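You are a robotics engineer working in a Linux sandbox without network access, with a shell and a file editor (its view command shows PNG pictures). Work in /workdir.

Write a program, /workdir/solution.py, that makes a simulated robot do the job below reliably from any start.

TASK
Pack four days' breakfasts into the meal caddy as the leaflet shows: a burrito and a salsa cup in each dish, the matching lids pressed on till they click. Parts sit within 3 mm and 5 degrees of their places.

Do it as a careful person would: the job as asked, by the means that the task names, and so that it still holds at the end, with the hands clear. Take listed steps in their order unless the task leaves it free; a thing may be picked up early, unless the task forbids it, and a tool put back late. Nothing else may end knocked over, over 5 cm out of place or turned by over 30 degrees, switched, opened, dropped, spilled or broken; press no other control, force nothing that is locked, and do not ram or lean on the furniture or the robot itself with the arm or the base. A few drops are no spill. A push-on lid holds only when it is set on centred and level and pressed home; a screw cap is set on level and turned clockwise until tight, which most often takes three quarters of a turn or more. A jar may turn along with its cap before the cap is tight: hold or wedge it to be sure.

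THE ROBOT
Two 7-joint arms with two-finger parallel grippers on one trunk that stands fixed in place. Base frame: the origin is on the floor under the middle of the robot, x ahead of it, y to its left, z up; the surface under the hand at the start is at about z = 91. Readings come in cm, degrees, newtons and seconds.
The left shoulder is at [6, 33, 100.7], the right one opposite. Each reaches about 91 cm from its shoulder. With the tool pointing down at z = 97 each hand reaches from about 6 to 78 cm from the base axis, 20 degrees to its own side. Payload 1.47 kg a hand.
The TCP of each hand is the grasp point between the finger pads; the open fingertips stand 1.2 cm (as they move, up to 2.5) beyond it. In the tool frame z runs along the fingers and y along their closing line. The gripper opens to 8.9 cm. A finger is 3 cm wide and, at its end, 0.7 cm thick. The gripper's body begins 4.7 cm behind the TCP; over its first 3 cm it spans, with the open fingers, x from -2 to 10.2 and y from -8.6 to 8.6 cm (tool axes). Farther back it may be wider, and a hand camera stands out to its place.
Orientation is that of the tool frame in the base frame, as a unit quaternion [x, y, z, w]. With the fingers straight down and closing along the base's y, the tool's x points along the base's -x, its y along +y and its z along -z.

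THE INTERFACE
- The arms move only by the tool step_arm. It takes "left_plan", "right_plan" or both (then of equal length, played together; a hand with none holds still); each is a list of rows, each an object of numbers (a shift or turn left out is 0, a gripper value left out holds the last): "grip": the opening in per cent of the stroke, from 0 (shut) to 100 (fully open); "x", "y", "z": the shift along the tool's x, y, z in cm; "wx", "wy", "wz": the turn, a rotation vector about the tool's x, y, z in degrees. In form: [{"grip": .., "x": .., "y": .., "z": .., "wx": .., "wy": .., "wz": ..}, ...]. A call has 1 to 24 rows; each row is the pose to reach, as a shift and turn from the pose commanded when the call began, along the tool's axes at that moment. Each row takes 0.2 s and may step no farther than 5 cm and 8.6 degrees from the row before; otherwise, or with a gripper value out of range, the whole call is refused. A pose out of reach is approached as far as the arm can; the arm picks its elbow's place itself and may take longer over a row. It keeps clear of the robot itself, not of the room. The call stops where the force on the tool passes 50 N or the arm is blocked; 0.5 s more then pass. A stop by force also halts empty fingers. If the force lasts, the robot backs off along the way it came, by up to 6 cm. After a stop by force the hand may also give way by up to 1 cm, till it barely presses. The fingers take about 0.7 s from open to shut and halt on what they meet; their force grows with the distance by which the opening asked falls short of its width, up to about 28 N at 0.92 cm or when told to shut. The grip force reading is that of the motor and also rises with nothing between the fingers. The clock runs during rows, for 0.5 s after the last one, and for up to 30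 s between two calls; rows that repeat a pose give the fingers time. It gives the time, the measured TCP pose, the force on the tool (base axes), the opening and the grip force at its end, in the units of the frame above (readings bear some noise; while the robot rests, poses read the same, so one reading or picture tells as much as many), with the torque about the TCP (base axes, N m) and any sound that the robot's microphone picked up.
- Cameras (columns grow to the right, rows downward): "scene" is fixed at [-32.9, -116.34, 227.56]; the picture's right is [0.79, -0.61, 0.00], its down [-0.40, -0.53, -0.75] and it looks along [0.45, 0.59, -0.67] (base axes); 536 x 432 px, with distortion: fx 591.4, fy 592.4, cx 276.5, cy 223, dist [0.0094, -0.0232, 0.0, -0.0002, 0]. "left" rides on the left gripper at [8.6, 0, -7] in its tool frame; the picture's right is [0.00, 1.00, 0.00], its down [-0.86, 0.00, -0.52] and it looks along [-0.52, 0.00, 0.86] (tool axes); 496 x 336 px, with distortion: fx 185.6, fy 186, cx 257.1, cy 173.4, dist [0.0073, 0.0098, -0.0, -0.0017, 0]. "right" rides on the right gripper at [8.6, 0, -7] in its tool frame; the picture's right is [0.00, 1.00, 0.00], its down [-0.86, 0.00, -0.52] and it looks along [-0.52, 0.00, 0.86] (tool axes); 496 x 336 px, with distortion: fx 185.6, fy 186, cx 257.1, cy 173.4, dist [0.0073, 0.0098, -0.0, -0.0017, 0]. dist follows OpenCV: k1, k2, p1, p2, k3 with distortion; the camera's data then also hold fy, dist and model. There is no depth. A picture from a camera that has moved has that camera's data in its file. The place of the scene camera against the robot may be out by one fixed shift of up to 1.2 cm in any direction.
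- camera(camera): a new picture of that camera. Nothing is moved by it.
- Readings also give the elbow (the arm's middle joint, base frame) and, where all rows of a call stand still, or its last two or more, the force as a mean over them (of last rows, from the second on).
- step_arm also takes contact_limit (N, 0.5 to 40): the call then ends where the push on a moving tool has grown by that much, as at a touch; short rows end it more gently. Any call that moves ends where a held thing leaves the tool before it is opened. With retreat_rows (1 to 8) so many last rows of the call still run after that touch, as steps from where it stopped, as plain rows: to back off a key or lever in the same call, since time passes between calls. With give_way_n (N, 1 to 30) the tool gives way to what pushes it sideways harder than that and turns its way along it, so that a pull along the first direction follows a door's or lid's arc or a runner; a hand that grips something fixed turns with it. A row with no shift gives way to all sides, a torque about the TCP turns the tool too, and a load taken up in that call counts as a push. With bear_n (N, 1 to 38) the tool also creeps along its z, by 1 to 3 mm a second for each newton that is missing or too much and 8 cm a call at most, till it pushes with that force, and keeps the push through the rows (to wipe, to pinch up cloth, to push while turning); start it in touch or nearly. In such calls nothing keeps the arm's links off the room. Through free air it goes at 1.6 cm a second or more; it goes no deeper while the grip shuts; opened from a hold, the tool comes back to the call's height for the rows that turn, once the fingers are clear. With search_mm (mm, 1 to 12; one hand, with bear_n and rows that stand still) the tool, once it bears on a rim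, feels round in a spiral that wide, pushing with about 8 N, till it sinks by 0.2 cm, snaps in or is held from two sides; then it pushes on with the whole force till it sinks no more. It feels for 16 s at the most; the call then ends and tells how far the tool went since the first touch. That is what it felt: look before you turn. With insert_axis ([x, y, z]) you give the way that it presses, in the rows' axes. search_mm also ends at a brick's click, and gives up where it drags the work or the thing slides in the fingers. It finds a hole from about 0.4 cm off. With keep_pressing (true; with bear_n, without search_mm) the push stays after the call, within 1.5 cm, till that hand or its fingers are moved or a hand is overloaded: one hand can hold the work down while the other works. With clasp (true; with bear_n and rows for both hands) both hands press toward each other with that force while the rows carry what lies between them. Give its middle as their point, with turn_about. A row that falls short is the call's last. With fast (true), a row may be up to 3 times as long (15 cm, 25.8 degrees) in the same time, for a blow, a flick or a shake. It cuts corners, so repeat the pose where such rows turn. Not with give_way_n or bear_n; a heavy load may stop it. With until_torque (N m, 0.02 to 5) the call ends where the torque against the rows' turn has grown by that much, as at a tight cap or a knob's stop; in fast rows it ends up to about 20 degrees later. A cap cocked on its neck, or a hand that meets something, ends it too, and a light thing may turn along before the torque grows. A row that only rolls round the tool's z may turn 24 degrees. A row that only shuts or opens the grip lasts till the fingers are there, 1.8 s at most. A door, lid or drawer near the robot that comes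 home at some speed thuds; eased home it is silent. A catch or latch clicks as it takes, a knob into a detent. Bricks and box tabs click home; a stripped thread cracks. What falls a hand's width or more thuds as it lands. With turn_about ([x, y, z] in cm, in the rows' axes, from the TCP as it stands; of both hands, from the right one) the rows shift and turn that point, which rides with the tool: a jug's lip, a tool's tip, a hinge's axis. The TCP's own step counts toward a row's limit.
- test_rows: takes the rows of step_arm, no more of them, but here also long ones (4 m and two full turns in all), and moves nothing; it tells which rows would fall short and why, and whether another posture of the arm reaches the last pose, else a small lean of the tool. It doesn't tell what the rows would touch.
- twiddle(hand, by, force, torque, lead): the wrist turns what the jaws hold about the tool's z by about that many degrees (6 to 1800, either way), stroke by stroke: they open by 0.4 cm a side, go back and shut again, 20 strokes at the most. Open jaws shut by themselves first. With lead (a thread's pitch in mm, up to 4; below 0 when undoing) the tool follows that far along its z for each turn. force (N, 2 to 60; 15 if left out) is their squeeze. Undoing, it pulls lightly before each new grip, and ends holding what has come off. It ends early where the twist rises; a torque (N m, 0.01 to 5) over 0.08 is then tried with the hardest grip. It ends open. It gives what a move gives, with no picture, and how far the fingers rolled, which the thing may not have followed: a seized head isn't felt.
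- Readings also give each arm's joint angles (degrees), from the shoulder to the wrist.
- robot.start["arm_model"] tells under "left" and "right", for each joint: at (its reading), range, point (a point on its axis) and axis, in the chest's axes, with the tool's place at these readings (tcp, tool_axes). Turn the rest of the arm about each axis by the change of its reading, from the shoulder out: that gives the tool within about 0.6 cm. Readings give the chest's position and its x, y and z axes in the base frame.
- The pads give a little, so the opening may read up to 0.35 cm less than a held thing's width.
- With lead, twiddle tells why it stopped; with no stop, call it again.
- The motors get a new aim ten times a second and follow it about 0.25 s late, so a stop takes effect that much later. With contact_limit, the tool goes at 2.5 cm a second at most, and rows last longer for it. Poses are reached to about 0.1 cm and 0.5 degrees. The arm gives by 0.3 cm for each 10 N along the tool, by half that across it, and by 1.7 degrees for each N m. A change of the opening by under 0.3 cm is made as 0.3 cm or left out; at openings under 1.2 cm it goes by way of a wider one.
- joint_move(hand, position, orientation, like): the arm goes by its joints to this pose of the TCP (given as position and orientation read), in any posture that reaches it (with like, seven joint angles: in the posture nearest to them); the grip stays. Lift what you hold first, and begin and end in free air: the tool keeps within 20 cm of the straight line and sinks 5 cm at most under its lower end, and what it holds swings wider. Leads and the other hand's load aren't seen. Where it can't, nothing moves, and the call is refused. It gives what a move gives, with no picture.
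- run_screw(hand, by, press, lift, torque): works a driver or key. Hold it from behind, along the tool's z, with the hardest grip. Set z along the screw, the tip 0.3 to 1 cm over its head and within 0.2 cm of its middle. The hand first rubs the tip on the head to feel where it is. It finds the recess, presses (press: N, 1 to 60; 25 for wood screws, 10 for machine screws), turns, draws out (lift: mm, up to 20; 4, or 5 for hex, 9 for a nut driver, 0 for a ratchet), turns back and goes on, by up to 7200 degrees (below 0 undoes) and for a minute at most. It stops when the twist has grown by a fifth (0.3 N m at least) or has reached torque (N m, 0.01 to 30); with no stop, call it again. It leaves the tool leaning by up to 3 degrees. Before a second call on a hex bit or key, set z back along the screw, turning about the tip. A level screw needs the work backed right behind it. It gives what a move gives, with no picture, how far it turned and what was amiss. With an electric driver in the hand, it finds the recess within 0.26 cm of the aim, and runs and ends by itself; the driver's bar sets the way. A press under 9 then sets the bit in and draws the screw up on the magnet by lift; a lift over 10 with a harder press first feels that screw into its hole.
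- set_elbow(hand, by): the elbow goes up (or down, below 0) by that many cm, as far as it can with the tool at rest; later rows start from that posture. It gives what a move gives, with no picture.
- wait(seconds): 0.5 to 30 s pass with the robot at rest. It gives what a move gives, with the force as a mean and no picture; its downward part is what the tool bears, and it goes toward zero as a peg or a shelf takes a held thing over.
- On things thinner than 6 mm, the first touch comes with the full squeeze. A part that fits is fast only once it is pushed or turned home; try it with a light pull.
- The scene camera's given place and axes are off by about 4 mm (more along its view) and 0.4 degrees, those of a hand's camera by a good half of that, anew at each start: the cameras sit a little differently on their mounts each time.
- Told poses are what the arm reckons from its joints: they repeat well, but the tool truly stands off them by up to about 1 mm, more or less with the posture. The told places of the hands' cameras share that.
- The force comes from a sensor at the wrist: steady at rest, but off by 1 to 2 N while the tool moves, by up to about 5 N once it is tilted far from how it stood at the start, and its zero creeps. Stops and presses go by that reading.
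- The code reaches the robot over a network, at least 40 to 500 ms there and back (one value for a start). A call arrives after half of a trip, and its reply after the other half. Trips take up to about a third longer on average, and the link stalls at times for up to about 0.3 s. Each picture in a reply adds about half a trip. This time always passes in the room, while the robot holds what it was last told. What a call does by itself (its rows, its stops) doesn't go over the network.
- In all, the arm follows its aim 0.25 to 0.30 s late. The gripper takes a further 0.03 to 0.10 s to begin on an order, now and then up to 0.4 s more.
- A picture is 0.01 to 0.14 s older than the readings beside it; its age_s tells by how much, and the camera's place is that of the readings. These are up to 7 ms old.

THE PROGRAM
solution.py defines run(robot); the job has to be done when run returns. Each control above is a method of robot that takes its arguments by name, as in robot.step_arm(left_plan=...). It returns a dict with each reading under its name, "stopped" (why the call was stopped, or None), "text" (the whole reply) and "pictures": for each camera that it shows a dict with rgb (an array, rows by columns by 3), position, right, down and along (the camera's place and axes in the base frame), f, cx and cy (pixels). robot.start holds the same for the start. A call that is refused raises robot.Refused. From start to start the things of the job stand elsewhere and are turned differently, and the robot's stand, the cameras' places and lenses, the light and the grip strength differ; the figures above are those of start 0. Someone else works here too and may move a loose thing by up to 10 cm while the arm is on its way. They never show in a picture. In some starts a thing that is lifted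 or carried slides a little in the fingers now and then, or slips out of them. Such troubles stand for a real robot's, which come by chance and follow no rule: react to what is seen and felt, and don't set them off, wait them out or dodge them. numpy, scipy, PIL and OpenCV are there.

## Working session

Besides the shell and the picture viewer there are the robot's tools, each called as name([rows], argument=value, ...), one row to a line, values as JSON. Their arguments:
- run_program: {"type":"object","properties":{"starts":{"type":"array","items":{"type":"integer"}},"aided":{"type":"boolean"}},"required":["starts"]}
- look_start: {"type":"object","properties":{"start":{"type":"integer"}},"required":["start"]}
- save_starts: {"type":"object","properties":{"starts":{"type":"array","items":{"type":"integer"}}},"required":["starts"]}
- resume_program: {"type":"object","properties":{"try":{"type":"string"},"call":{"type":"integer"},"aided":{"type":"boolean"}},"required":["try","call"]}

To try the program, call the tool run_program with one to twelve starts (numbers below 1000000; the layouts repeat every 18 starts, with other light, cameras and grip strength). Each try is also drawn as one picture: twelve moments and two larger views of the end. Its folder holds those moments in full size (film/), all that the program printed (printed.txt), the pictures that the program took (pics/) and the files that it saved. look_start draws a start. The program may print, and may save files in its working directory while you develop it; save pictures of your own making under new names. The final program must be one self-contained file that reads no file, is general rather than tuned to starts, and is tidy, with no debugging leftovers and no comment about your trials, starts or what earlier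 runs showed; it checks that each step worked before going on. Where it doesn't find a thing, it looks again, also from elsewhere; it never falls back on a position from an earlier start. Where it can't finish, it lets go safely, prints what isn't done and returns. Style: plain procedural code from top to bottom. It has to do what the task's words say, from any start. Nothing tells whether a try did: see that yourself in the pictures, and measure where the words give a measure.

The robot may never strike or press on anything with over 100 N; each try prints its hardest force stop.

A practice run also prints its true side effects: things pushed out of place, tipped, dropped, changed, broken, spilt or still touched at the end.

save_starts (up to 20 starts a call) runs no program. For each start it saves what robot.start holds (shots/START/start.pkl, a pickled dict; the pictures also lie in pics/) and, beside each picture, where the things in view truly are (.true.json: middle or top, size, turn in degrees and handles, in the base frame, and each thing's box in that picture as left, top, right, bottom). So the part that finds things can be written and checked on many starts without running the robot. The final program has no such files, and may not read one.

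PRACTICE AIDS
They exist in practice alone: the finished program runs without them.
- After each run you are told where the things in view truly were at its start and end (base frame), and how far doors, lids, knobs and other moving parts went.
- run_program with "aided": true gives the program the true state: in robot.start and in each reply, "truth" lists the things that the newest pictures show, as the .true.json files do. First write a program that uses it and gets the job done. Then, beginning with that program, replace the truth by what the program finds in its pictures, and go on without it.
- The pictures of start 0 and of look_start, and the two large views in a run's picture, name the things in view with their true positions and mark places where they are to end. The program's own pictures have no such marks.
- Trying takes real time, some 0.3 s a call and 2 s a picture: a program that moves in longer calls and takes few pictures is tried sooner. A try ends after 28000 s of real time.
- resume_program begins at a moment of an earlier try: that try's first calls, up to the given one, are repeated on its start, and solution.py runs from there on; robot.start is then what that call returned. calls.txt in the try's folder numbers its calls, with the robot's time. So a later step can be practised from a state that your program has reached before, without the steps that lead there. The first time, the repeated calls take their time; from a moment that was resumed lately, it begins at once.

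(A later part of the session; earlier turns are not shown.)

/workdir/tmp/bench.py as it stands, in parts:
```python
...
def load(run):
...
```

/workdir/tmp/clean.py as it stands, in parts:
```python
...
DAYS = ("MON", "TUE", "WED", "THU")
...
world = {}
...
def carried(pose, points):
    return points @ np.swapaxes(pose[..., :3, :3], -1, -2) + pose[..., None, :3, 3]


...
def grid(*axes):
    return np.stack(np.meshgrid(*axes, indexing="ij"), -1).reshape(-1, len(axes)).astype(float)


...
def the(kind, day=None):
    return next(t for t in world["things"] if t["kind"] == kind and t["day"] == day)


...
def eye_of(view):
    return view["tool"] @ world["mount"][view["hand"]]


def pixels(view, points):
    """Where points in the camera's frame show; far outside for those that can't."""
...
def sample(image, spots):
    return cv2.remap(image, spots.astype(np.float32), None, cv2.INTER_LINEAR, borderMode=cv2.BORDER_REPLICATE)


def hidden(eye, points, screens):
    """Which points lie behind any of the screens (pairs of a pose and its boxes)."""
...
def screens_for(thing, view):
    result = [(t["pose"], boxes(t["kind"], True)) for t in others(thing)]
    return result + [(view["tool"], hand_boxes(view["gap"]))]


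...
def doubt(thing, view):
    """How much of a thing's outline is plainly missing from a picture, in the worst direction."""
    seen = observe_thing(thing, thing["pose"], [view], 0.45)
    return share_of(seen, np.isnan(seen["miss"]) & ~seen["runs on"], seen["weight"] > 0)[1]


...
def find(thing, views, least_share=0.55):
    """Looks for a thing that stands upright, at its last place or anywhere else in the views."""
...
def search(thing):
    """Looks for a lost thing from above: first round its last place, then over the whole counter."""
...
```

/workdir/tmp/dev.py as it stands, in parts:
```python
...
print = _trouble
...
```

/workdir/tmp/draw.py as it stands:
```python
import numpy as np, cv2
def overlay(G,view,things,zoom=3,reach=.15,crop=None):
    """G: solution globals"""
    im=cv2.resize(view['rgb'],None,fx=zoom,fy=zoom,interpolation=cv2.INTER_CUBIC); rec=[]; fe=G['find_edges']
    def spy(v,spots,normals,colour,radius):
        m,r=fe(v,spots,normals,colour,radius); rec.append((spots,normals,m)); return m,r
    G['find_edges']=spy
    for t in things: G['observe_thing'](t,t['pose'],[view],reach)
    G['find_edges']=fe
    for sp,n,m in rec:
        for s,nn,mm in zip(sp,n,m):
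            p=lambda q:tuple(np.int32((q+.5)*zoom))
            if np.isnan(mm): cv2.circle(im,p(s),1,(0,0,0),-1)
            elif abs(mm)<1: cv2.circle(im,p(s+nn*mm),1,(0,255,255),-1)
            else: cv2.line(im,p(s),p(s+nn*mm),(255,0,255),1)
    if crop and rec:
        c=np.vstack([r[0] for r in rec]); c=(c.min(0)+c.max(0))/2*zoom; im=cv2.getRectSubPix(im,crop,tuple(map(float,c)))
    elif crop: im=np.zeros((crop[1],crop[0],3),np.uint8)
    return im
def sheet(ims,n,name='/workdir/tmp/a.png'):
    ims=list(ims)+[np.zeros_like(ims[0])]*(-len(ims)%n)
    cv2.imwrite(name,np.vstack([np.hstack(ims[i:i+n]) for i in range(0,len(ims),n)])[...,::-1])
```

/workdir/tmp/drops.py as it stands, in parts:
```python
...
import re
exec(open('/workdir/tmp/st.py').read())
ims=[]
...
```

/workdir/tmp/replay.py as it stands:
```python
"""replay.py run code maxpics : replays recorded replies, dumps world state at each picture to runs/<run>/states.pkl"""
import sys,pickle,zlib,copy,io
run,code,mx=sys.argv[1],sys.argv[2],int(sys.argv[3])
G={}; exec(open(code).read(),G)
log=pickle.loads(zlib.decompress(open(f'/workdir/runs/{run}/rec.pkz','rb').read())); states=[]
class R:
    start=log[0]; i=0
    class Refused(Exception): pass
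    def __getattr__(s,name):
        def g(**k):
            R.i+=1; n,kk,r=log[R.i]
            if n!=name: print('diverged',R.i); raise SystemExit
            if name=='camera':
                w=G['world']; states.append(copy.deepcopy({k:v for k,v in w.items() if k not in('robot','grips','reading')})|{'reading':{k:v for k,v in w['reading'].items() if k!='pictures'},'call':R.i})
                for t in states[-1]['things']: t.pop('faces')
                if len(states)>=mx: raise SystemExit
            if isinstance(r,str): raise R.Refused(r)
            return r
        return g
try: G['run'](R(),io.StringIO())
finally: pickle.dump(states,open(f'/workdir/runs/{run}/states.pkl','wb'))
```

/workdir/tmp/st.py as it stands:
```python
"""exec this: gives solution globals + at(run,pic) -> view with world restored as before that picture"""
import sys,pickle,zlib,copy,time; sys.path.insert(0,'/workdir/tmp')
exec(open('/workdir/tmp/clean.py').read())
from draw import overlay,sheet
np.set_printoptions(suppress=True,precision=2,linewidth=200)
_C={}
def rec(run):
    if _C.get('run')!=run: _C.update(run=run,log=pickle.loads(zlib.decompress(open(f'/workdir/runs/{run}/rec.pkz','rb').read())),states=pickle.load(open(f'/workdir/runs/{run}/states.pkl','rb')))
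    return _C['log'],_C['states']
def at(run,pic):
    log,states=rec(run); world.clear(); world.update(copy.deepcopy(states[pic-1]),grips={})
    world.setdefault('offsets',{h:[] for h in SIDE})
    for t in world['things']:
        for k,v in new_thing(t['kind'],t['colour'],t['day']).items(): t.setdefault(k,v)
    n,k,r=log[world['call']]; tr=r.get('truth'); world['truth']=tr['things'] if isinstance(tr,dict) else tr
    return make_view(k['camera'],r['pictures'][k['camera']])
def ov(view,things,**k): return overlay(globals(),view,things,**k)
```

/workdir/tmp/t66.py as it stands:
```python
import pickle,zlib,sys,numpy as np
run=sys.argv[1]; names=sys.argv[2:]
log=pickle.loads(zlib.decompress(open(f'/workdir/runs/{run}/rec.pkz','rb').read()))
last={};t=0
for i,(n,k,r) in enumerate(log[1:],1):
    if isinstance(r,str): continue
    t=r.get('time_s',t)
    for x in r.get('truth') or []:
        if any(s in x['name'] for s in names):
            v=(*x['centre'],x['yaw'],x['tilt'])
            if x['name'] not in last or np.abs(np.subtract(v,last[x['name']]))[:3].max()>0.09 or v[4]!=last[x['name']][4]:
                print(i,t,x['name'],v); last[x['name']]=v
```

```bash
cd /workdir && cat > tmp/pics.py <<'E'
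"""pics.py run:pic ... -> tmp/a.png (centre crops)"""
exec(open('/workdir/tmp/st.py').read())
ims=[]
for a in sys.argv[1:]:
    run,ps=a.split(':'); log=pickle.loads(zlib.decompress(open(f'/workdir/runs/{run}/rec.pkz','rb').read()))
    P=[r['pictures'][k['camera']] for n,k,r in log[1:] if n=='camera']
    for p in ps.split(','): ims.append(cv2.putText(cv2.resize(P[int(p)-1]['rgb'][50:290,130:380],None,fx=1.6,fy=1.6,interpolation=cv2.INTER_CUBIC),run[-2:]+':'+p,(2,14),0,.5,(255,0,255),2))
sheet(ims,min(3,len(ims)))
E
python3 tmp/pics.py 017_start63:42,44,51 017_start65:52,55,56
```

```text
(no output)
```

View /workdir/tmp/a.png

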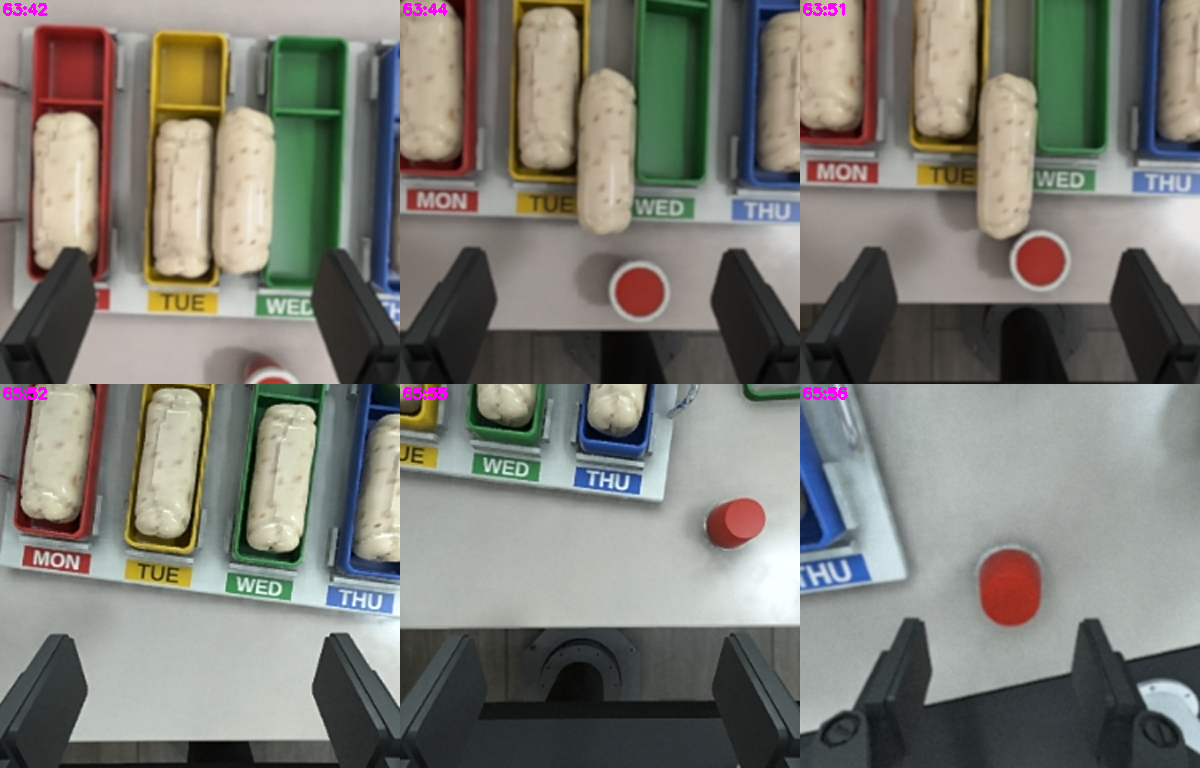

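```bash
cd /workdir && tmp/lg 017_start62 335 500 "DOUBT\|pic\|gap\|follow" | cut -c1-120 | head -52
```

```text
 338.2 PLAN TUE cup try 1 left cost .0 take (37.79 -19.96 4.54 y-89.9 t0.0) put (54.02 11.19 6.14 y149.5 t0.0) 
 348.7 fingers [0 -.04 0 .35 -.01] .96 .96
 352.9 fingers [0 .04 .04 .27 -.01] .96 .96
 352.9 held e [.06 .03 -.04] dyaw .0 tilt 1
 360.8 lower -.02 touch [.08 -.01 .02 -.16 .36 .21]
 365.8 put TUE cup [.07 .04 0 -30.19] .97 e [-.04 0 .05] dyaw .0 tilt 0
 371.5 PLAN WED cup try 1 right cost .1 take (38.82 -43.34 4.54 y-89.7 t0.0) put (54.06 2.71 6.14 y-149.9 t0.0) 
 378.1 fingers [0 -.02 .02 .44 .01] .96 .96
 383.4 fingers [. .05 .05 .25 .01] .96 .96
 383.4 held e [-.16 .07 .06] dyaw .0 tilt 0
 391.9 lower .05 touch [.06 0 -.05 -.16 .11 -.15]
 396.7 find THU cup True (54.77 3.64 1.60 y-2.5 t0.0) .25 .44 .33 .04 .74 .19 s0.00 e [.67 .94 .05] dyaw .0 tilt 0
 396.7 put WED cup [.05 -.02 0 29.98] .93 e [-.14 0 .05] dyaw .0 tilt 0
 396.7 PLAN THU cup try 2 right cost .0 take (54.77 3.64 6.14 y-92.5 t0.0) put (54.00 -5.92 6.14 y-150.7 t0.0) 
 403.5 fingers None .46 .17 .29 .21 .48 .42
 407.2 fingers None .00 .00 .00 .00 .00 .00
 407.2 held e [.96 .57 .03] dyaw .0 tilt 0
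 407.2 find WED cup False (53.95 2.68 1.60 y-59.6 t0.0) .00 .00 .00 .13 .39 .18 s0.00 
 411.0 lower 3.49 touch [.03 .03 -3.49 -.3 .14 .07]
 413.2 fingers None .00 .00 .00 .00 .00 .00
 413.2 held e [.94 .63 0 ] dyaw .0 tilt 1
 413.2 find WED cup False (53.95 2.68 1.60 y-59.6 t0.0) .00 .00 .00 .10 .31 .23 s0.00 
 417.0 lower 3.47 touch [-.08 .04 -3.47 .14 .25 -.16]
 419.3 fingers None .00 .00 .00 .00 .00 .00
 419.3 held e [.91 .64 -.01] dyaw .0 tilt 1
 419.3 find WED cup False (53.95 2.68 1.60 y-59.6 t0.0) .00 .00 .00 .08 .28 .24 s0.00 
 423.1 lower 3.45 touch [.01 .1 -3.45 .1 .35 .33]
 425.3 fingers None .00 .00 .00 .00 .00 .00
 425.3 held e [.97 .57 -.01] dyaw .0 tilt 0
 425.3 find WED cup False (53.95 2.68 1.60 y-59.6 t0.0) .00 .00 .00 .28 .23 .15 s0.00 
 429.2 lower 3.44 touch [-.01 -.04 -3.44 0 -.16 -.35]
 431.3 fingers None .00 .00 .00 .00 .00 .00
 431.3 held e [.97 .59 -.05] dyaw .0 tilt 0
 431.3 find WED cup False (53.95 2.68 1.60 y-59.6 t0.0) .00 .00 .00 .08 .28 .28 s0.00 
 435.3 lower 3.44 touch [.09 0 -3.44 -.02 .3 .05]
 437.5 fingers None .00 .00 .00 .00 .00 .00
 437.5 held e [.93 .63 -.08] dyaw .0 tilt 0
 437.5 find WED cup False (53.95 2.68 1.60 y-59.6 t0.0) .00 .00 .00 .18 .28 .24 s0.00 
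 441.5 lower 3.42 touch [-.05 .07 -3.42 .07 -.02 -.21]
 443.8 fingers None .00 .00 .00 .00 .00 .00
 443.8 held e [1. .55 -.06] dyaw .0 tilt 0
 443.8 find WED cup False (53.95 2.68 1.60 y-59.6 t0.0) .00 .00 .00 .15 .20 .24 s0.00 
 447.7 lower 3.39 touch [.08 .04 -3.39 .08 -.13 .26]
 448.7 TROUBLE THU cup: something is in its way
 467.1 find THU cup True (53.93 -5.82 1.60 y-.1 t0.0) .00 .95 s0.00 e [-.17 -.02 .05] dyaw .0 tilt 0
 467.1 PLAN MON cup try 1 right cost 1.4 take (32.59 -35.74 4.88 y-91.2 t18.0) put (53.61 19.51 6.48 y-134.9 t18.0) 
 474.1 fingers [0 .14 .1 1.19 0 ] .97 .97
 479.7 fingers [0 -.01 .03 -.18 0 ] .97 .97
 479.7 held e [-.13 -.01 .13] dyaw .0 tilt 0
 479.7 find WED cup False (53.95 2.68 1.60 y-59.6 t0.0) .00 .02 .00 .00 .18 .08 s0.00 
 487.0 lower .08 touch [.08 -.01 -.06 .09 -.02 -.22]
 492.6 find WED cup False (53.95 2.68 1.60 y-59.6 t0.0) .00 .02 .16 .08 .02 .01 s0.00 
```

```bash
cd /workdir && tmp/lg 017_start62 396 397 | cut -c1-120; grep -h "DOUBT" runs/017*/out.txt runs/012*/out.txt | awk '{print $3,$4}' | sed 's/ [01]\..*//' | sort | uniq -c | sort -rn | paste - - - - ; ls runs/017*/states.pkl; tmp/lg 017_start63 555 620 "pic\|gap" | cut -c1-110 | head -24
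```

```text
 396.7 pic 64 call 258
 396.7 follow WED dish [0 0 .15] .93 e [-.1 0 0 ] dyaw .4 tilt 0
 396.7 follow WED burrito [.02 0 .23] .92 e [-.16 -.09 0 ] dyaw 1.1 tilt 0
 396.7 DOUBT THU cup .71
 396.7 find THU cup True (54.77 3.64 1.60 y-2.5 t0.0) .25 .44 .33 .04 .74 .19 s0.00 e [.67 .94 .05] dyaw .0 tilt 0
 396.7 put WED cup [.05 -.02 0 29.98] .93 e [-.14 0 .05] dyaw .0 tilt 0
 396.7 PLAN THU cup try 2 right cost .0 take (54.77 3.64 6.14 y-92.5 t0.0) put (54.00 -5.92 6.14 y-150.7 t0.0) 
     10 WED cup	      9 THU cup	      7 WED burrito	      7 THU burrito
      4 THU dish	      2 MON dish	      2 MON cup	
runs/017_start63/states.pkl
runs/017_start65/states.pkl
 557.0 lower .01 touch [-.01 .05 -.01 .21 .28 -.38]
 560.7 put TUE lid [33.57 -13.41 -2.88 -88.35] .95 e [-.02 .02 0 ] dyaw -.6 tilt 0
 565.2 PLAN TUE lid try 2 left cost .8 take (44.38 -21.24 3.71 y90.4 t10.0) put (58.25 11.80 6.59 y178.8 t10.0
 568.0 follow caddy [.22 .16 -.08] .83 e [.06 -.2 .05] dyaw .2 tilt 0
 568.0 follow TUE dish [.02 .14 -1. ] .85 e [.04 -.12 0 ] dyaw -.2 tilt 0
 568.0 follow TUE burrito [.11 .01 .14] .92 e [-.14 -.23 0 ] dyaw .5 tilt 0
 571.3 follow TUE lid [.06 .11 .06] .95 e [-.08 -.09 0 ] dyaw -.5 tilt 0
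 575.6 fingers [0 -.03 .04 .49 .06] .96 .96 .96 .96
 580.5 fingers [0 -.03 -.01 -.38 0 ] .89 .89 .85 .87
 580.5 held e [-.1 -.12 -.08] dyaw -.2 tilt 0
 580.5 follow TUE dish [. 0 .] .00 e [.04 -.12 0 ] dyaw -.2 tilt 0
 580.5 follow WED dish [.32 .09 -1.17] .56 e [-.07 -.25 0 ] dyaw -1.3 tilt 0
 580.5 follow TUE burrito [0 0 .] .00 e [-.14 -.23 0 ] dyaw .5 tilt 0
 580.5 follow THU lid [-.45 .07 -.91] .52 
 583.3 lower 1.38 touch [.3 -.08 -1.35 -.05 .19 .64]
 584.9 fingers [0 -.09 .01 -1.19 .02] .96 .96 .96 .96
 584.9 held e [-.02 -.16 -.02] dyaw .1 tilt 0
 584.9 follow TUE dish [. 0 .] .00 e [.04 -.12 0 ] dyaw -.2 tilt 0
 584.9 follow TUE burrito [0 0 .] .00 e [-.14 -.23 0 ] dyaw .5 tilt 0
 587.8 lower 1.61 touch [.35 -.15 -1.57 .1 .08 .43]
 589.4 fingers [0 -.07 0 -.8 -.01] .87 .85 .85 .85
 589.4 held e [-.01 -.2 -.03] dyaw -.2 tilt 0
 589.4 follow TUE dish [. 0 .] .00 e [.04 -.12 0 ] dyaw -.2 tilt 0
 589.4 follow TUE burrito [0 0 .] .00 e [-.14 -.23 0 ] dyaw .5 tilt 0
```

```bash
cd /workdir && python3 tmp/t66.py 017_start63 "caddy" "yellow burrito dish" | awk '$2>200' | cut -c1-80 | paste - - | head -8; python3 - <<'E'
import pickle,zlib,numpy as np
log=pickle.loads(zlib.decompress(open('/workdir/runs/017_start63/rec.pkz','rb').read())); last=None;t=0
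for i,(n,k,r) in enumerate(log[1:],1):
    if isinstance(r,str): continue
    t=r.get('time_s',t)
    for x in r.get('truth') or []:
        if 'chilled' in x['name'] and np.hypot(x['centre'][0]-56,x['centre'][1]-12)<1.5:
            v=(*x['centre'],x['yaw'],x['tilt'])
            if v!=last: print(i,t,v,end=' | '); last=v
E
echo; tmp/lg 017_start63 585 700 "pic\|gap\|follow\|fingers\|held\|find" | cut -c1-100 | head -24; grep " pic " runs/017_start63/out.txt | awk '$1>560 && $1<590' | awk '{printf "%s:%s ", $1, $3}'; grep "follow caddy" runs/017_start63/out.txt | sed 's/  */ /g' | cut -c1-90 | tail -12
```

```text
161 230.0 yellow burrito dish (58.7, 11.9, 93.3, -92.0, 0)	171 250.3 yellow burrito dish (58.6, 11.9, 93.3, -92.0, 0)
172 252.0 yellow burrito dish (58.6, 12.0, 93.3, -92.0, 0)	201 294.6 yellow burrito dish (58.6, 11.9, 93.3, -92.0, 0)
222 329.4 yellow burrito dish (58.6, 12.0, 93.5, -92.0, 4)	232 343.1 yellow burrito dish (58.6, 11.9, 93.3, -92.0, 0)
466 684.8 yellow burrito dish (58.6, 11.8, 93.3, -92.0, 0)	483 703.0 yellow burrito dish (58.6, 11.9, 93.3, -92.0, 0)
520 749.5 yellow burrito dish (58.7, 11.9, 93.3, -92.0, 0)	
145 207.7 (55.9, 11.6, 99.5, -2.0, 0) | 146 209.6 (56.1, 11.7, 96.5, -2.0, 0) | 147 212.6 (56.0, 11.8, 95.2, -1.0, 1) | 148 213.4 (55.9, 11.8, 94.4, 0.0, 0) | 160 229.0 (56.5, 10.7, 99.0, -1.0, 1) | 160 229.0 (55.9, 11.8, 94.4, 0.0, 0) | 161 230.0 (55.9, 12.0, 94.4, -1.0, 0) | 171 250.3 (55.8, 12.0, 94.4, -1.0, 0) | 181 262.6 (55.8, 12.1, 94.4, -2.0, 0) | 192 278.2 (55.9, 12.3, 94.4, -1.0, 0) | 193 279.2 (55.9, 12.3, 94.4, -2.0, 0) | 222 329.4 (55.9, 12.4, 94.5, -2.0, 4) | 232 343.1 (55.9, 12.3, 94.4, -2.0, 0) | 466 684.8 (55.9, 12.2, 94.4, -2.0, 0) | 493 713.1 (55.8, 12.2, 94.4, -2.0, 0) | 494 714.7 (55.9, 12.2, 94.4, -2.0, 0) | 513 740.0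 (55.9, 12.3, 94.4, -2.0, 0) | 
 587.8 lower 1.61 touch [.35 -.15 -1.57 .1 .08 .43]
 592.5 lower 1.5 touch [.31 -.15 -1.47 0 -.35 .31]
 598.4 lower .86 touch [.15 -.1 -.85 .01 .11 .3 ]
 602.9 lower 2.01 touch [.44 -.09 -1.96 -.34 0 .26]
 608.6 lower 1.2 touch [.2 -.12 -1.19 -.01 .22 .39]
 613.1 lower 1.52 touch [.22 -.09 -1.5 .32 -.01 .41]
 614.0 TROUBLE TUE lid: something is in its way
 632.6 PLAN TUE lid try 7 left cost 2.2 take (68.41 35.29 3.49 y150.0 t0.0) put (58.64 11.78 6.37 y1
 650.5 lower 1.47 touch [.07 -.18 -1.47 .16 -.44 .25]
 656.7 lower 1.48 touch [.02 -.19 -1.48 .17 .13 .36]
 661.4 lower 1.49 touch [.02 -.1 -1.49 .26 -.45 .82]
 667.2 lower .95 touch [.03 -.19 -.95 .26 -.23 .49]
 671.5 lower 2.41 touch [0 .01 -2.41 -.31 -.21 .14]
 677.2 lower 1.16 touch [.06 .01 -1.16 .15 -.22 .37]
 683.5 lower .79 touch [.06 -.13 -.79 .39 .01 .49]
 687.9 put TUE lid LOST [-.16 .06 0 -.49] .40 e [.09 -.19 -.22] dyaw .3 tilt 5
 691.9 PLAN TUE lid try 9 left cost 4.4 take (58.21 11.92 6.72 y176.6 t18.0) put (58.14 11.78 6.72 y
 694.5 DOUBT WED burrito .70
560.7:89 568.0:90 571.3:91 575.6:92 580.5:93 584.9:94 589.4:95  41.3 follow caddy [0.16 0.04 0.12] 0.86 est-true [-0.01 -0.26 0.05] dyaw 0.3 tilt 0
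 173.4 follow caddy [-0.12 -0.14 0.03] 0.74 est-true [-0.08 -0.05 0.05] dyaw 0.5 tilt 0
 205.9 follow caddy [ 0.29 0.05 -0.4 ] 0.75 est-true [ 0.01 -0.29 0.05] dyaw 0.1 tilt 0
 238.2 follow caddy [-0.07 -0.1 -0.12] 0.73 est-true [-0.05 -0.14 0.05] dyaw 0.1 tilt 0
 308.9 follow caddy [-0.2 -0.12 0.14] 0.75 est-true [-0.12 0.05 0.05] dyaw 0.4 tilt 0
 322.8 follow caddy [ 0.21 0.08 -0.24] 0.86 est-true [-0.04 -0.16 0.05] dyaw 0.1 tilt 0
 391.0 follow caddy [-0.09 -0.09 0.29] 0.65 est-true [-0.08 0.01 0.05] dyaw 0.4 tilt 0
 418.6 follow caddy [ 0.15 0.09 -0.3 ] 0.82 est-true [ 0.03 -0.17 0.05] dyaw 0.1 tilt 0
 448.0 follow caddy [-0.12 -0.16 0.27] 0.75 est-true [-0.1 -0.04 0.05] dyaw 0.4 tilt 0
 568.0 follow caddy [ 0.22 0.16 -0.08] 0.83 est-true [ 0.06 -0.2 0.05] dyaw 0.2 tilt 0
 691.9 follow caddy [ 0.05 -0.18 0.27] 0.74 est-true [-0.07 -0.23 0.05] dyaw 0.1 tilt 0
```

```bash
cd /workdir && grep "put.*cup\|PLAN.*cup\|leaflet" runs/017_start63/out.txt | sed 's/  */ /g' | cut -c1-150; python3 - <<'E'
import pickle,zlib,numpy as np
log=pickle.loads(zlib.decompress(open('/workdir/runs/017_start63/rec.pkz','rb').read()))
for p in ((65.1,12),(64.9,2.8)):
  last=None;t=0
  for i,(n,k,r) in enumerate(log[1:],1):
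    if isinstance(r,str): continue
    t=r.get('time_s',t)
    for x in r.get('truth') or []:
        if 'cup' in x['name'] and np.hypot(x['centre'][0]-p[0],x['centre'][1]-p[1])<1.5:
            v=(*x['centre'],x['tilt'])
            if v!=last: print(t,v,end=' | '); last=v
  print()
E
cat tmp/t_bur.py | head -30
```

```text
 15.7 leaflet [77.5 5. ] [-0.04 0.1 -0.44 0.01 0.19 -0.39] [ 0.19 0.13 -0.3 0.18 -0. -0.09]
 337.5 PLAN MON cup try 1 left cost 0.3 take (41.35 5.31 4.54 y-89.7 t0.0) put (65.50 20.12 6.14 y163.7 t0.0) 
 352.9 PLAN MON cup try 3 left cost 0.4 take (41.26 5.28 4.54 y177.8 t0.0) put (65.50 20.12 6.14 y163.7 t0.0) 
 376.0 put MON cup [ 0.02 0.02 -0. -15.3 ] 0.96 est-true [ 0.03 -0.06 0.05] dyaw 0.0 tilt 0
 380.2 PLAN THU cup try 1 right cost 0.5 take (51.46 -26.30 4.76 y-90.5 t10.0) put (64.41 -5.71 6.36 y-150.8 t10.0) 
 402.3 put THU cup [-0.03 0.09 -0. 29.59] 0.96 est-true [-0.13 0.02 0.05] dyaw 0.0 tilt 0
 406.3 PLAN WED cup try 1 left cost 0.5 take (40.52 -26.49 4.76 y-90.3 t10.0) put (64.61 3.21 6.36 y148.8 t10.0) 
 431.3 put WED cup [ 0.02 -0. -0. -29.67] 0.96 est-true [-0.09 -0.13 0.05] dyaw 0.0 tilt 0
 437.2 PLAN TUE cup try 1 right cost 2.6 take (51.31 -46.66 4.95 y-90.5 t25.0) put (64.66 11.17 6.55 y-137.7 t25.0) 
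 459.1 put TUE cup [ 0. -0.05 -0. 44.76] 0.95 est-true [-0.06 -0.01 0.05] dyaw 0.0 tilt 0
449.4 (65.0, 11.7, 99.4, 0) | 451.6 (65.0, 11.7, 95.7, 0) | 454.7 (65.1, 11.7, 94.3, 0) | 456.1 (65.0, 11.7, 94.3, 0) | 650.5 (65.1, 11.7, 94.3, 0) | 684.8 (65.1, 11.6, 94.3, 0) | 701.8 (65.1, 11.8, 94.3, 0) | 703.0 (65.1, 11.9, 94.3, 0) | 740.0 (65.1, 12.0, 94.3, 0) | 
420.7 (64.9, 3.0, 99.5, 0) | 423.9 (64.9, 3.0, 95.5, 0) | 427.1 (65.0, 3.0, 94.4, 0) | 428.4 (65.0, 3.0, 94.3, 0) | 584.1 (64.9, 3.0, 94.3, 0) | 587.8 (64.9, 3.1, 94.3, 0) | 592.5 (64.9, 3.1, 94.4, 0) | 593.4 (64.9, 3.1, 94.3, 0) | 596.8 (64.9, 3.1, 94.4, 0) | 598.4 (64.9, 2.9, 94.7, 7) | 599.3 (64.9, 2.8, 94.4, 1) | 602.9 (64.9, 2.9, 94.3, 0) | 650.5 (64.9, 2.8, 94.4, 1) | 656.7 (64.9, 2.8, 94.4, 2) | 657.5 (64.9, 2.9, 94.3, 0) | 661.4 (64.9, 2.9, 94.4, 0) | 662.2 (64.9, 2.9, 94.3, 0) | 665.7 (64.9, 2.9, 94.4, 1) | 667.2 (64.9, 2.7, 94.5, 5) | 668.2 (64.9, 2.7, 94.5, 4) | 678.1 (64.9, 2.8, 94.4, 1) | 683.5 (64.9, 2.7, 94.5, 5) | 701.8 (64.9, 2.7, 94.5, 4) | 713.1 (64.9, 2.7, 94.5, 5) | 719.7 (64.9, 2.7, 94.5, 3) | 720.6 (64.9, 2.8, 94.4, 2) | 730.8 (64.9, 2.8, 94.4, 1) | 740.0 (64.9, 2.8, 94.3, 0) | 
import glob
exec(open('/workdir/tmp/st.py').read())
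A={'burrito':[],'cup':[],'dish':[]}
for run in sys.argv[1:]:
    run=run.split('/')[-1]
    log=pickle.loads(zlib.decompress(open(f'/workdir/runs/{run}/rec.pkz','rb').read()))
    tr=[r['truth'] for n,k,r in log[1:] if not isinstance(r,str) and r.get('truth')][-1]
    P=lambda x:frame(x['centre'],(0,0,x['yaw'])); c=[x for x in tr if 'caddy' in x['name']][0]
    row=[]
    for day,col in enumerate(COLOURS):
        d=[x for x in tr if x['name']==col+' burrito dish']
        if not d: continue
        A['dish'].append(offset(P(c)@frame((SLOTS[day],1.0,0)),P(d[0]))[:2])
        for kind in ('burrito','cup'):
            g=P(d[0])@frame(IN_DISH[kind]); x=[x for x in tr if x['name'].split()[-1]==kind and apart(P(x),g)<3]
            if x:
                o=offset(g,P(x[0])); A[kind].append(o[:2])
                if kind=='burrito': row.append('%.2f,%.2f'%tuple(o[:2]))
    print(run,*row)
for k,v in A.items(): v=np.array(v); print(k,len(v),'mean',v.mean(0),'sd',v.std(0),'max',norm(v,axis=1).max())
```

```bash
cd /workdir && ls runs/017_start62/states.pkl && cat > tmp/t4.py <<'E'
exec(open('/workdir/tmp/st.py').read())
v=at('017_start62',64); t=the('cup',3)
a=ov(v,[t],zoom=4,reach=.45,crop=(420,420))
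print(doubt(t,v)); find(t,[v]); b=ov(v,[t],zoom=4,crop=(420,420))
sheet([a,b],2)
E
python3 tmp/t4.py; grep "DOUBT" runs/017*/out.txt runs/012*/out.txt | grep -v "start63\|start65" | sed 's/runs.//;s/.out.txt//;s/  */ /g;s/_start//' | grep -v "01762.*WED cup" | paste - - -
```

```text
01754: 195.7 DOUBT THU burrito 0.51	01754: 206.2 DOUBT THU burrito 0.51	01757: 417.7 DOUBT THU dish 0.74
01761: 283.8 DOUBT THU burrito 0.53	01761: 409.8 DOUBT THU dish 0.52	01761: 417.6 DOUBT THU dish 0.54
01762: 383.4 DOUBT THU cup 0.69	01762: 396.7 DOUBT THU cup 0.71	01762: 515.0 DOUBT THU cup 0.58
01770: 398.1 DOUBT THU cup 0.50	01770: 399.9 DOUBT THU burrito 0.55	01771: 278.0 DOUBT THU cup 0.94
01771: 279.7 DOUBT THU cup 0.54	01237: 62.1 DOUBT MON dish 0.80	01237: 63.7 DOUBT MON dish 0.59
01239: 325.0 DOUBT THU burrito 0.60	01242: 279.6 DOUBT THU cup 0.69	01243: 318.3 DOUBT THU cup 0.72
01243: 329.0 DOUBT THU cup 0.76	01244: 53.8 DOUBT THU dish 0.71	01251: 204.3 DOUBT THU burrito 0.57ls: cannot access 'runs/017_start62/states.pkl': No such file or directory
python3.13: can't open file '/workdir/tmp/t4.py': [Errno 2] No such file or directory
```

View /workdir/tmp/a.png

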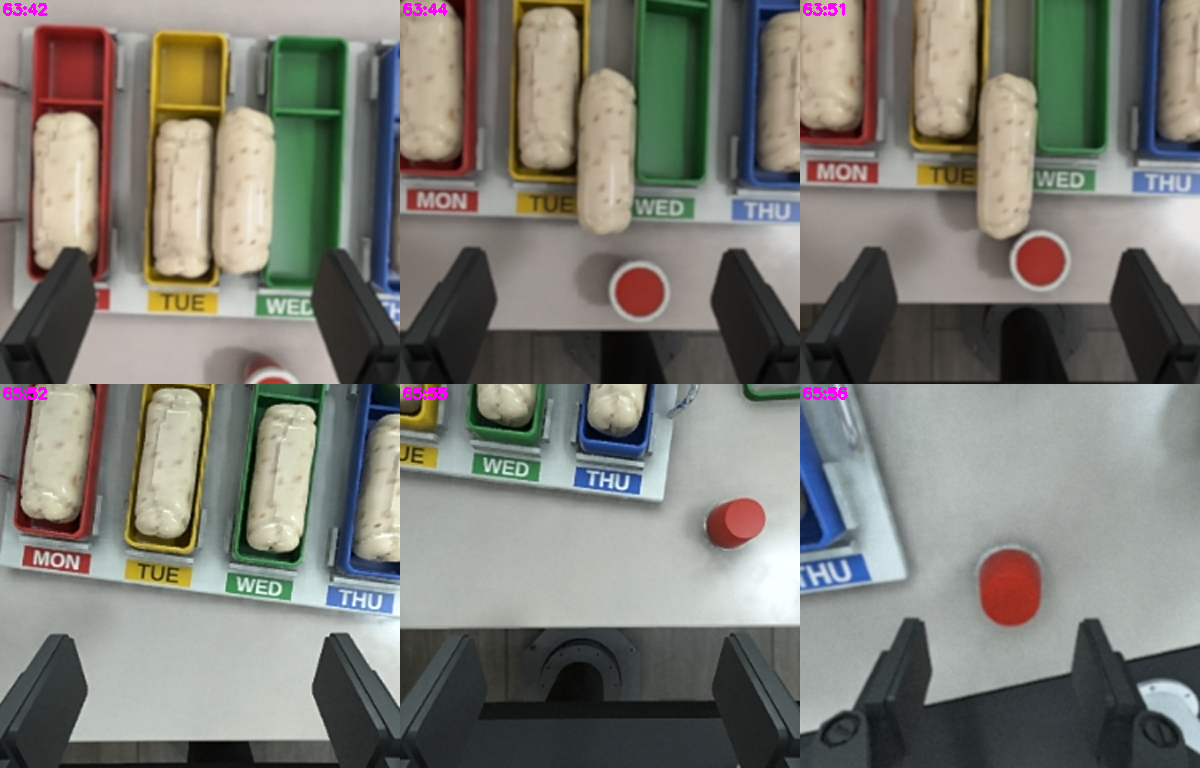

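```bash
cd /workdir && for i in $(seq 50); do [ -f runs/017_start62/states.pkl ] && break; sleep 5; done; python3 tmp/replay.py 017_start71 runs/017_start71/solution.py 999 >/dev/null 2>&1; cat > tmp/t4.py <<'E'
import re
exec(open('/workdir/tmp/st.py').read())
ims=[]
def pic(run,t): return [int(l.split()[2]) for l in open(f'/workdir/runs/{run}/out.txt') if ' pic ' in l and abs(float(l.split()[0])-t)<.05][0]
for run,t0 in (('017_start71',278.0),('012_start43',329.0),('017_start62',396.7)):
    v=at(run,pic(run,t0)); t=the('cup',3)
    ims.append(ov(v,[t],zoom=3,reach=.45,crop=(300,300))); print(doubt(t,v))
find(t,[v]); ims.append(ov(v,[t],zoom=3,crop=(300,300)))
sheet(ims,4)
E
python3 tmp/t4.py; (for r in 54 55 56 57 58 59 61 70; do python3 tmp/replay.py 017_start$r runs/017_start$r/solution.py 999 > /dev/null 2>&1; done &)
```

```text
0.9359300168091722
0.7578684133228825
0.7102218016551872
```

View /workdir/tmp/a.png

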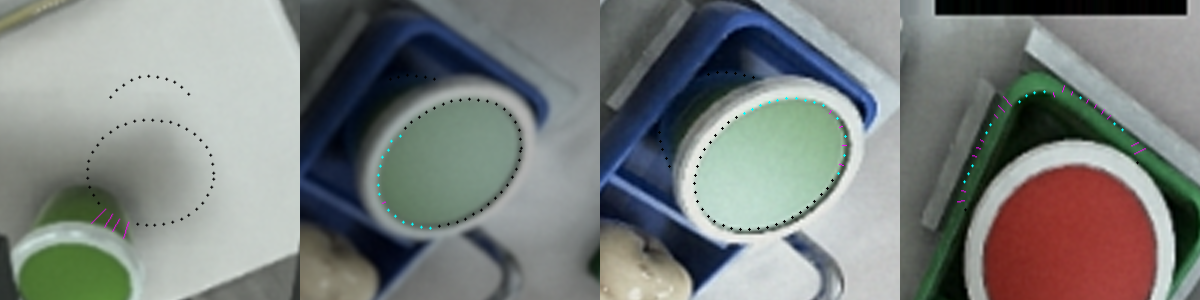

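```bash
cd /workdir
python3 tmp/drops.py runs/013* runs/016* 2>&1 | grep -v " 0) | (" | cut -c1-120
```

```text
52 160.0 MON burrito pic 30 ([49.6, 18.7, 92.8], 5.0, 180) | (49.54 18.71 -0.00 y-85.9 t0.0)
60 301.9 MON burrito pic 54 ([42.3, 2.2, 93.1], 2.0, 90) | (42.25 1.85 -0.00 y-85.1 t0.0)
60 617.5 MON cup pic 104 ([48.9, -6.9, 94.5], -42.0, 78) | None
66 144.5 TUE burrito pic 26 ([49.0, 22.7, 93.0], 3.0, 32) | (49.00 22.65 0.00 y-86.9 t0.0)
52 186.6 MON burrito pic 33 ([48.5, 18.2, 93.0], 5.0, 165) | (48.41 18.30 0.00 y-85.7 t0.0)
52 597.4 WED lid pic 97 ([61.7, -29.7, 93.1], 94.0, 171) | None
53 200.1 TUE burrito pic 35 ([46.7, 17.9, 92.8], 2.0, 180) | (46.65 18.15 0.00 y-86.3 t0.0)
53 339.7 TUE cup pic 57 ([49.2, -10.8, 95.4], 73.0, 54) | (49.08 -9.48 3.43 y-2.4 t56.5)
53 472.6 THU lid pic 78 ([58.3, -33.6, 93.9], 95.0, 96) | (58.24 -34.37 -0.45 y-77.0 t3.6)
53 650.2 WED lid pic 116 ([57.9, -29.9, 92.8], 96.0, 177) | None
53 832.6 TUE lid pic 155 ([52.9, -25.4, 96.5], -98.0, 33) | (52.29 -26.37 4.04 y-104.7 t33.5)
53 890.7 MON lid pic 165 ([62.1, -21.2, 94.8], -93.0, 13) | (61.53 -21.26 2.17 y-93.5 t13.2)
60 588.1 THU lid pic 97 None | (51.84 -32.66 0.00 y-82.4 t0.0)
66 152.8 TUE burrito pic 26 ([50.8, 15.5, 94.7], -3.0, 116) | (50.77 15.79 1.60 y-93.2 t0.0)
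66 444.5 TUE cup pic 66 ([51.5, 2.2, 95.2], -72.0, 128) | (51.37 0.29 3.90 y-177.0 t80.5)
66 777.4 TUE lid pic 113 ([54.6, 1.8, 96.8], -93.0, 80) | None
```

```bash
cd /workdir && sed -i 's/fx=1.6,fy=1.6/fx=1.25,fy=1.25/; s/\[50:290,130:380\]/[20:290,120:390]/; s/min(3,len/min(4,len/' tmp/pics.py && python3 tmp/pics.py 016_start52:97 016_start53:78,116 016_start66:113 013_start52:30 013_start60:54 013_start66:26 016_start66:26
```

```text
(no output)
```

View /workdir/tmp/a.png

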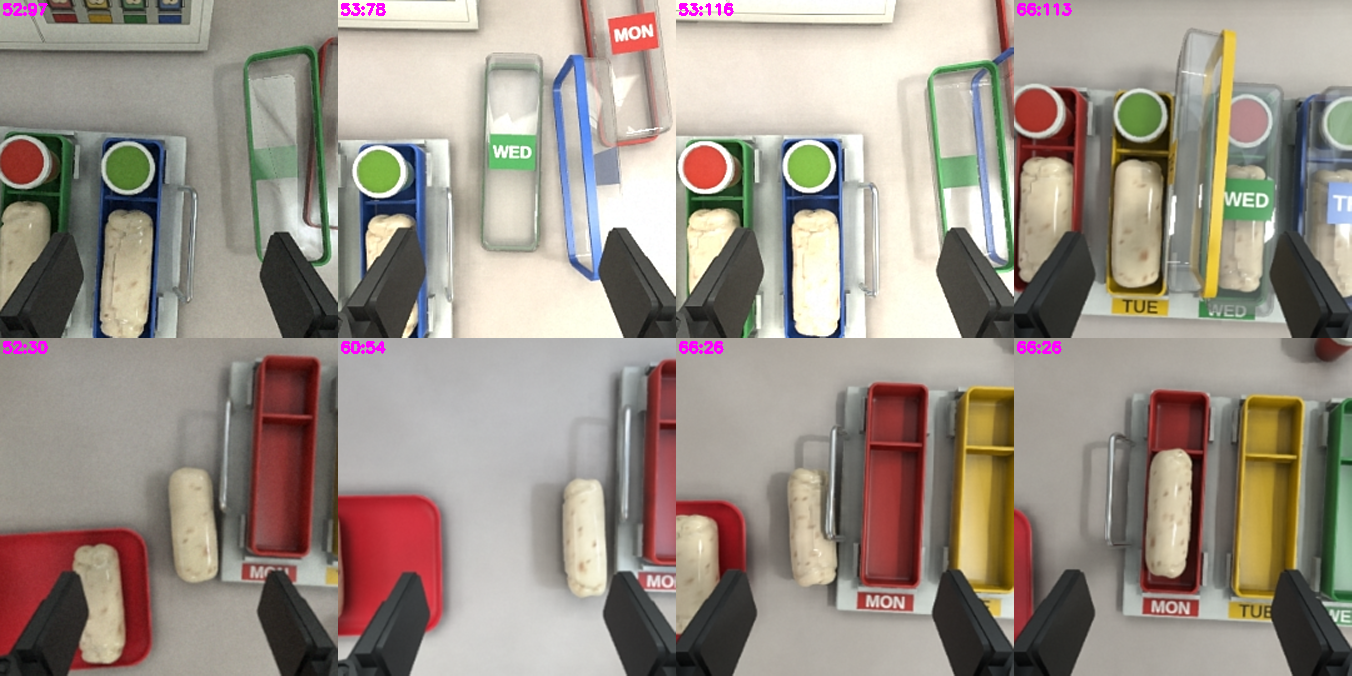

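```bash
cd /workdir && cat > tmp/mkbur.py <<'E'
"""collect close views of each dropped burrito: first look + later looks, with truth"""
import re,glob,os
exec(open('/workdir/tmp/st.py').read())
cases=[]
for run in sorted(os.path.basename(os.path.dirname(p)) for p in glob.glob('/workdir/runs/01[2367]*/states.pkl')):
    L=open(f'/workdir/runs/{run}/out.txt').read().split('\n')
    days=sorted({m[1] for l in L for m in [re.search(r'TROUBLE (\w+) burrito: (test drop|it slipped)',l)] if m})
    for d in days:
        log,states=rec(run); views=[]; on=False; pic=0
        for l in L:
            if 'PLAN' in l: on=d+' burrito' in l
            if ' pic ' in l and on:
                pic=int(l.split()[2])
                if pic>=len(states): continue
                v=at(run,pic); tr=world['truth']; things=copy.deepcopy(states[pic]['things']); t=[t for t in things if t['kind']=='burrito' and t['day']==DAYS.index(d)][0]
                if world['held'] or t['lost']: continue
                c=carried(t['pose'],np.array([[0,0,1.8]]))[0]; x=[x for x in tr if 'chilled' in x['name'] and norm(x['centre']-c)<2]
                if x: views.append(dict(pic=pic,view=v,things=things,day=t['day'],mount=world['mount'],tilt=x[0]['tilt'],err=c-x[0]['centre']))
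        cases.append((run,d,views)); print(run,d,[(v['pic'],v['tilt']) for v in views])
pickle.dump(cases,open('/workdir/tmp/bur.pkl','wb'))
E
python3 tmp/mkbur.py | cut -c1-200
cat > tmp/t5.py <<'E'
exec(open('/workdir/tmp/st.py').read())
cases=pickle.load(open('/workdir/tmp/bur.pkl','rb'))
def unwrap(t,view):
    ang,ys=np.radians(np.arange(-100,100,4.)),np.arange(-4.2,4.3,.14)
    g=grid(ang,ys); n=np.c_[np.sin(g[:,0]),0*g[:,0],np.cos(g[:,0])]
    p=carried(t['pose'],n*(2.05,0,1.85)+np.c_[0*g[:,0],g[:,1],0*g[:,0]+1.8]); eye=eye_of(view)
    ray=eye[:3,3]-p; ok=((n@t['pose'][:3,:3].T)*ray).sum(1)>.3*norm(ray,axis=1); ok&=~hidden(eye,p,screens_for(t,view))
    return sample(view['image'],pixels(view,carried(inv(eye),p)).reshape(len(ang),len(ys),2)),ok.reshape(len(ang),len(ys))
ims=[]
for run,d,views in cases[:9]:
    for k in (0,1,2):
        c=views[min(k,len(views)-1)]; world.update(things=c['things'],mount=c['mount']); rgb,ok=unwrap(the('burrito',c['day']),c['view'])
        s=np.log(rgb[...,2]+5)-np.log(rgb[...,0]+5); s=s-np.median(s[ok]); s=np.clip(128+s*900,0,255)
        im=np.hstack([rgb*ok[...,None],np.dstack([s*ok]*3)]).astype(np.uint8); im=cv2.resize(im,None,fx=1.8,fy=1.8)
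        ims.append(cv2.putText(im,'%s %s'%(run[-2:]+d,c['tilt']),(2,10),0,.4,(255,0,255),1))
sheet(ims,6)
E
python3 tmp/t5.py
```

```text
012_start50 THU [(36, 0), (39, 0), (40, 0), (42, 0), (43, 0)]
013_start52 MON [(28, 0), (30, 180)]
013_start52 WED [(35, 0), (38, 12), (49, 12), (52, 12), (55, 12), (56, 12), (59, 0), (60, 0)]
013_start53 THU [(29, 0), (31, 0), (73, 0)]
013_start60 MON [(52, 0), (54, 90), (57, 90), (72, 90), (79, 90), (82, 90), (85, 90), (88, 90)]
013_start60 TUE [(45, 0), (47, 0), (48, 0), (51, 0)]
013_start66 TUE [(24, 0), (26, 32)]
013_start66 WED [(35, 0)]
016_start52 MON [(31, 0), (38, 180)]
016_start52 WED [(43, 0), (48, 55), (51, 55), (54, 55), (55, 55), (60, 64), (65, 64), (68, 64), (69, 64), (72, 64), (73, 64)]
016_start53 TUE [(33, 0), (35, 180), (49, 180), (50, 180)]
016_start60 WED [(30, 0), (32, 0), (33, 0), (37, 0), (38, 0), (41, 0)]
016_start66 TUE [(24, 0), (26, 116), (27, 116), (35, 180)]
016_start66 WED [(48, 0), (54, 0), (55, 0), (58, 0), (59, 0)]
017_start63 WED [(40, 0), (45, 67), (48, 67), (52, 68), (54, 68), (56, 86)]
017_start71 MON [(26, 0), (28, 0), (29, 0), (33, 0), (34, 0), (37, 0)]
```

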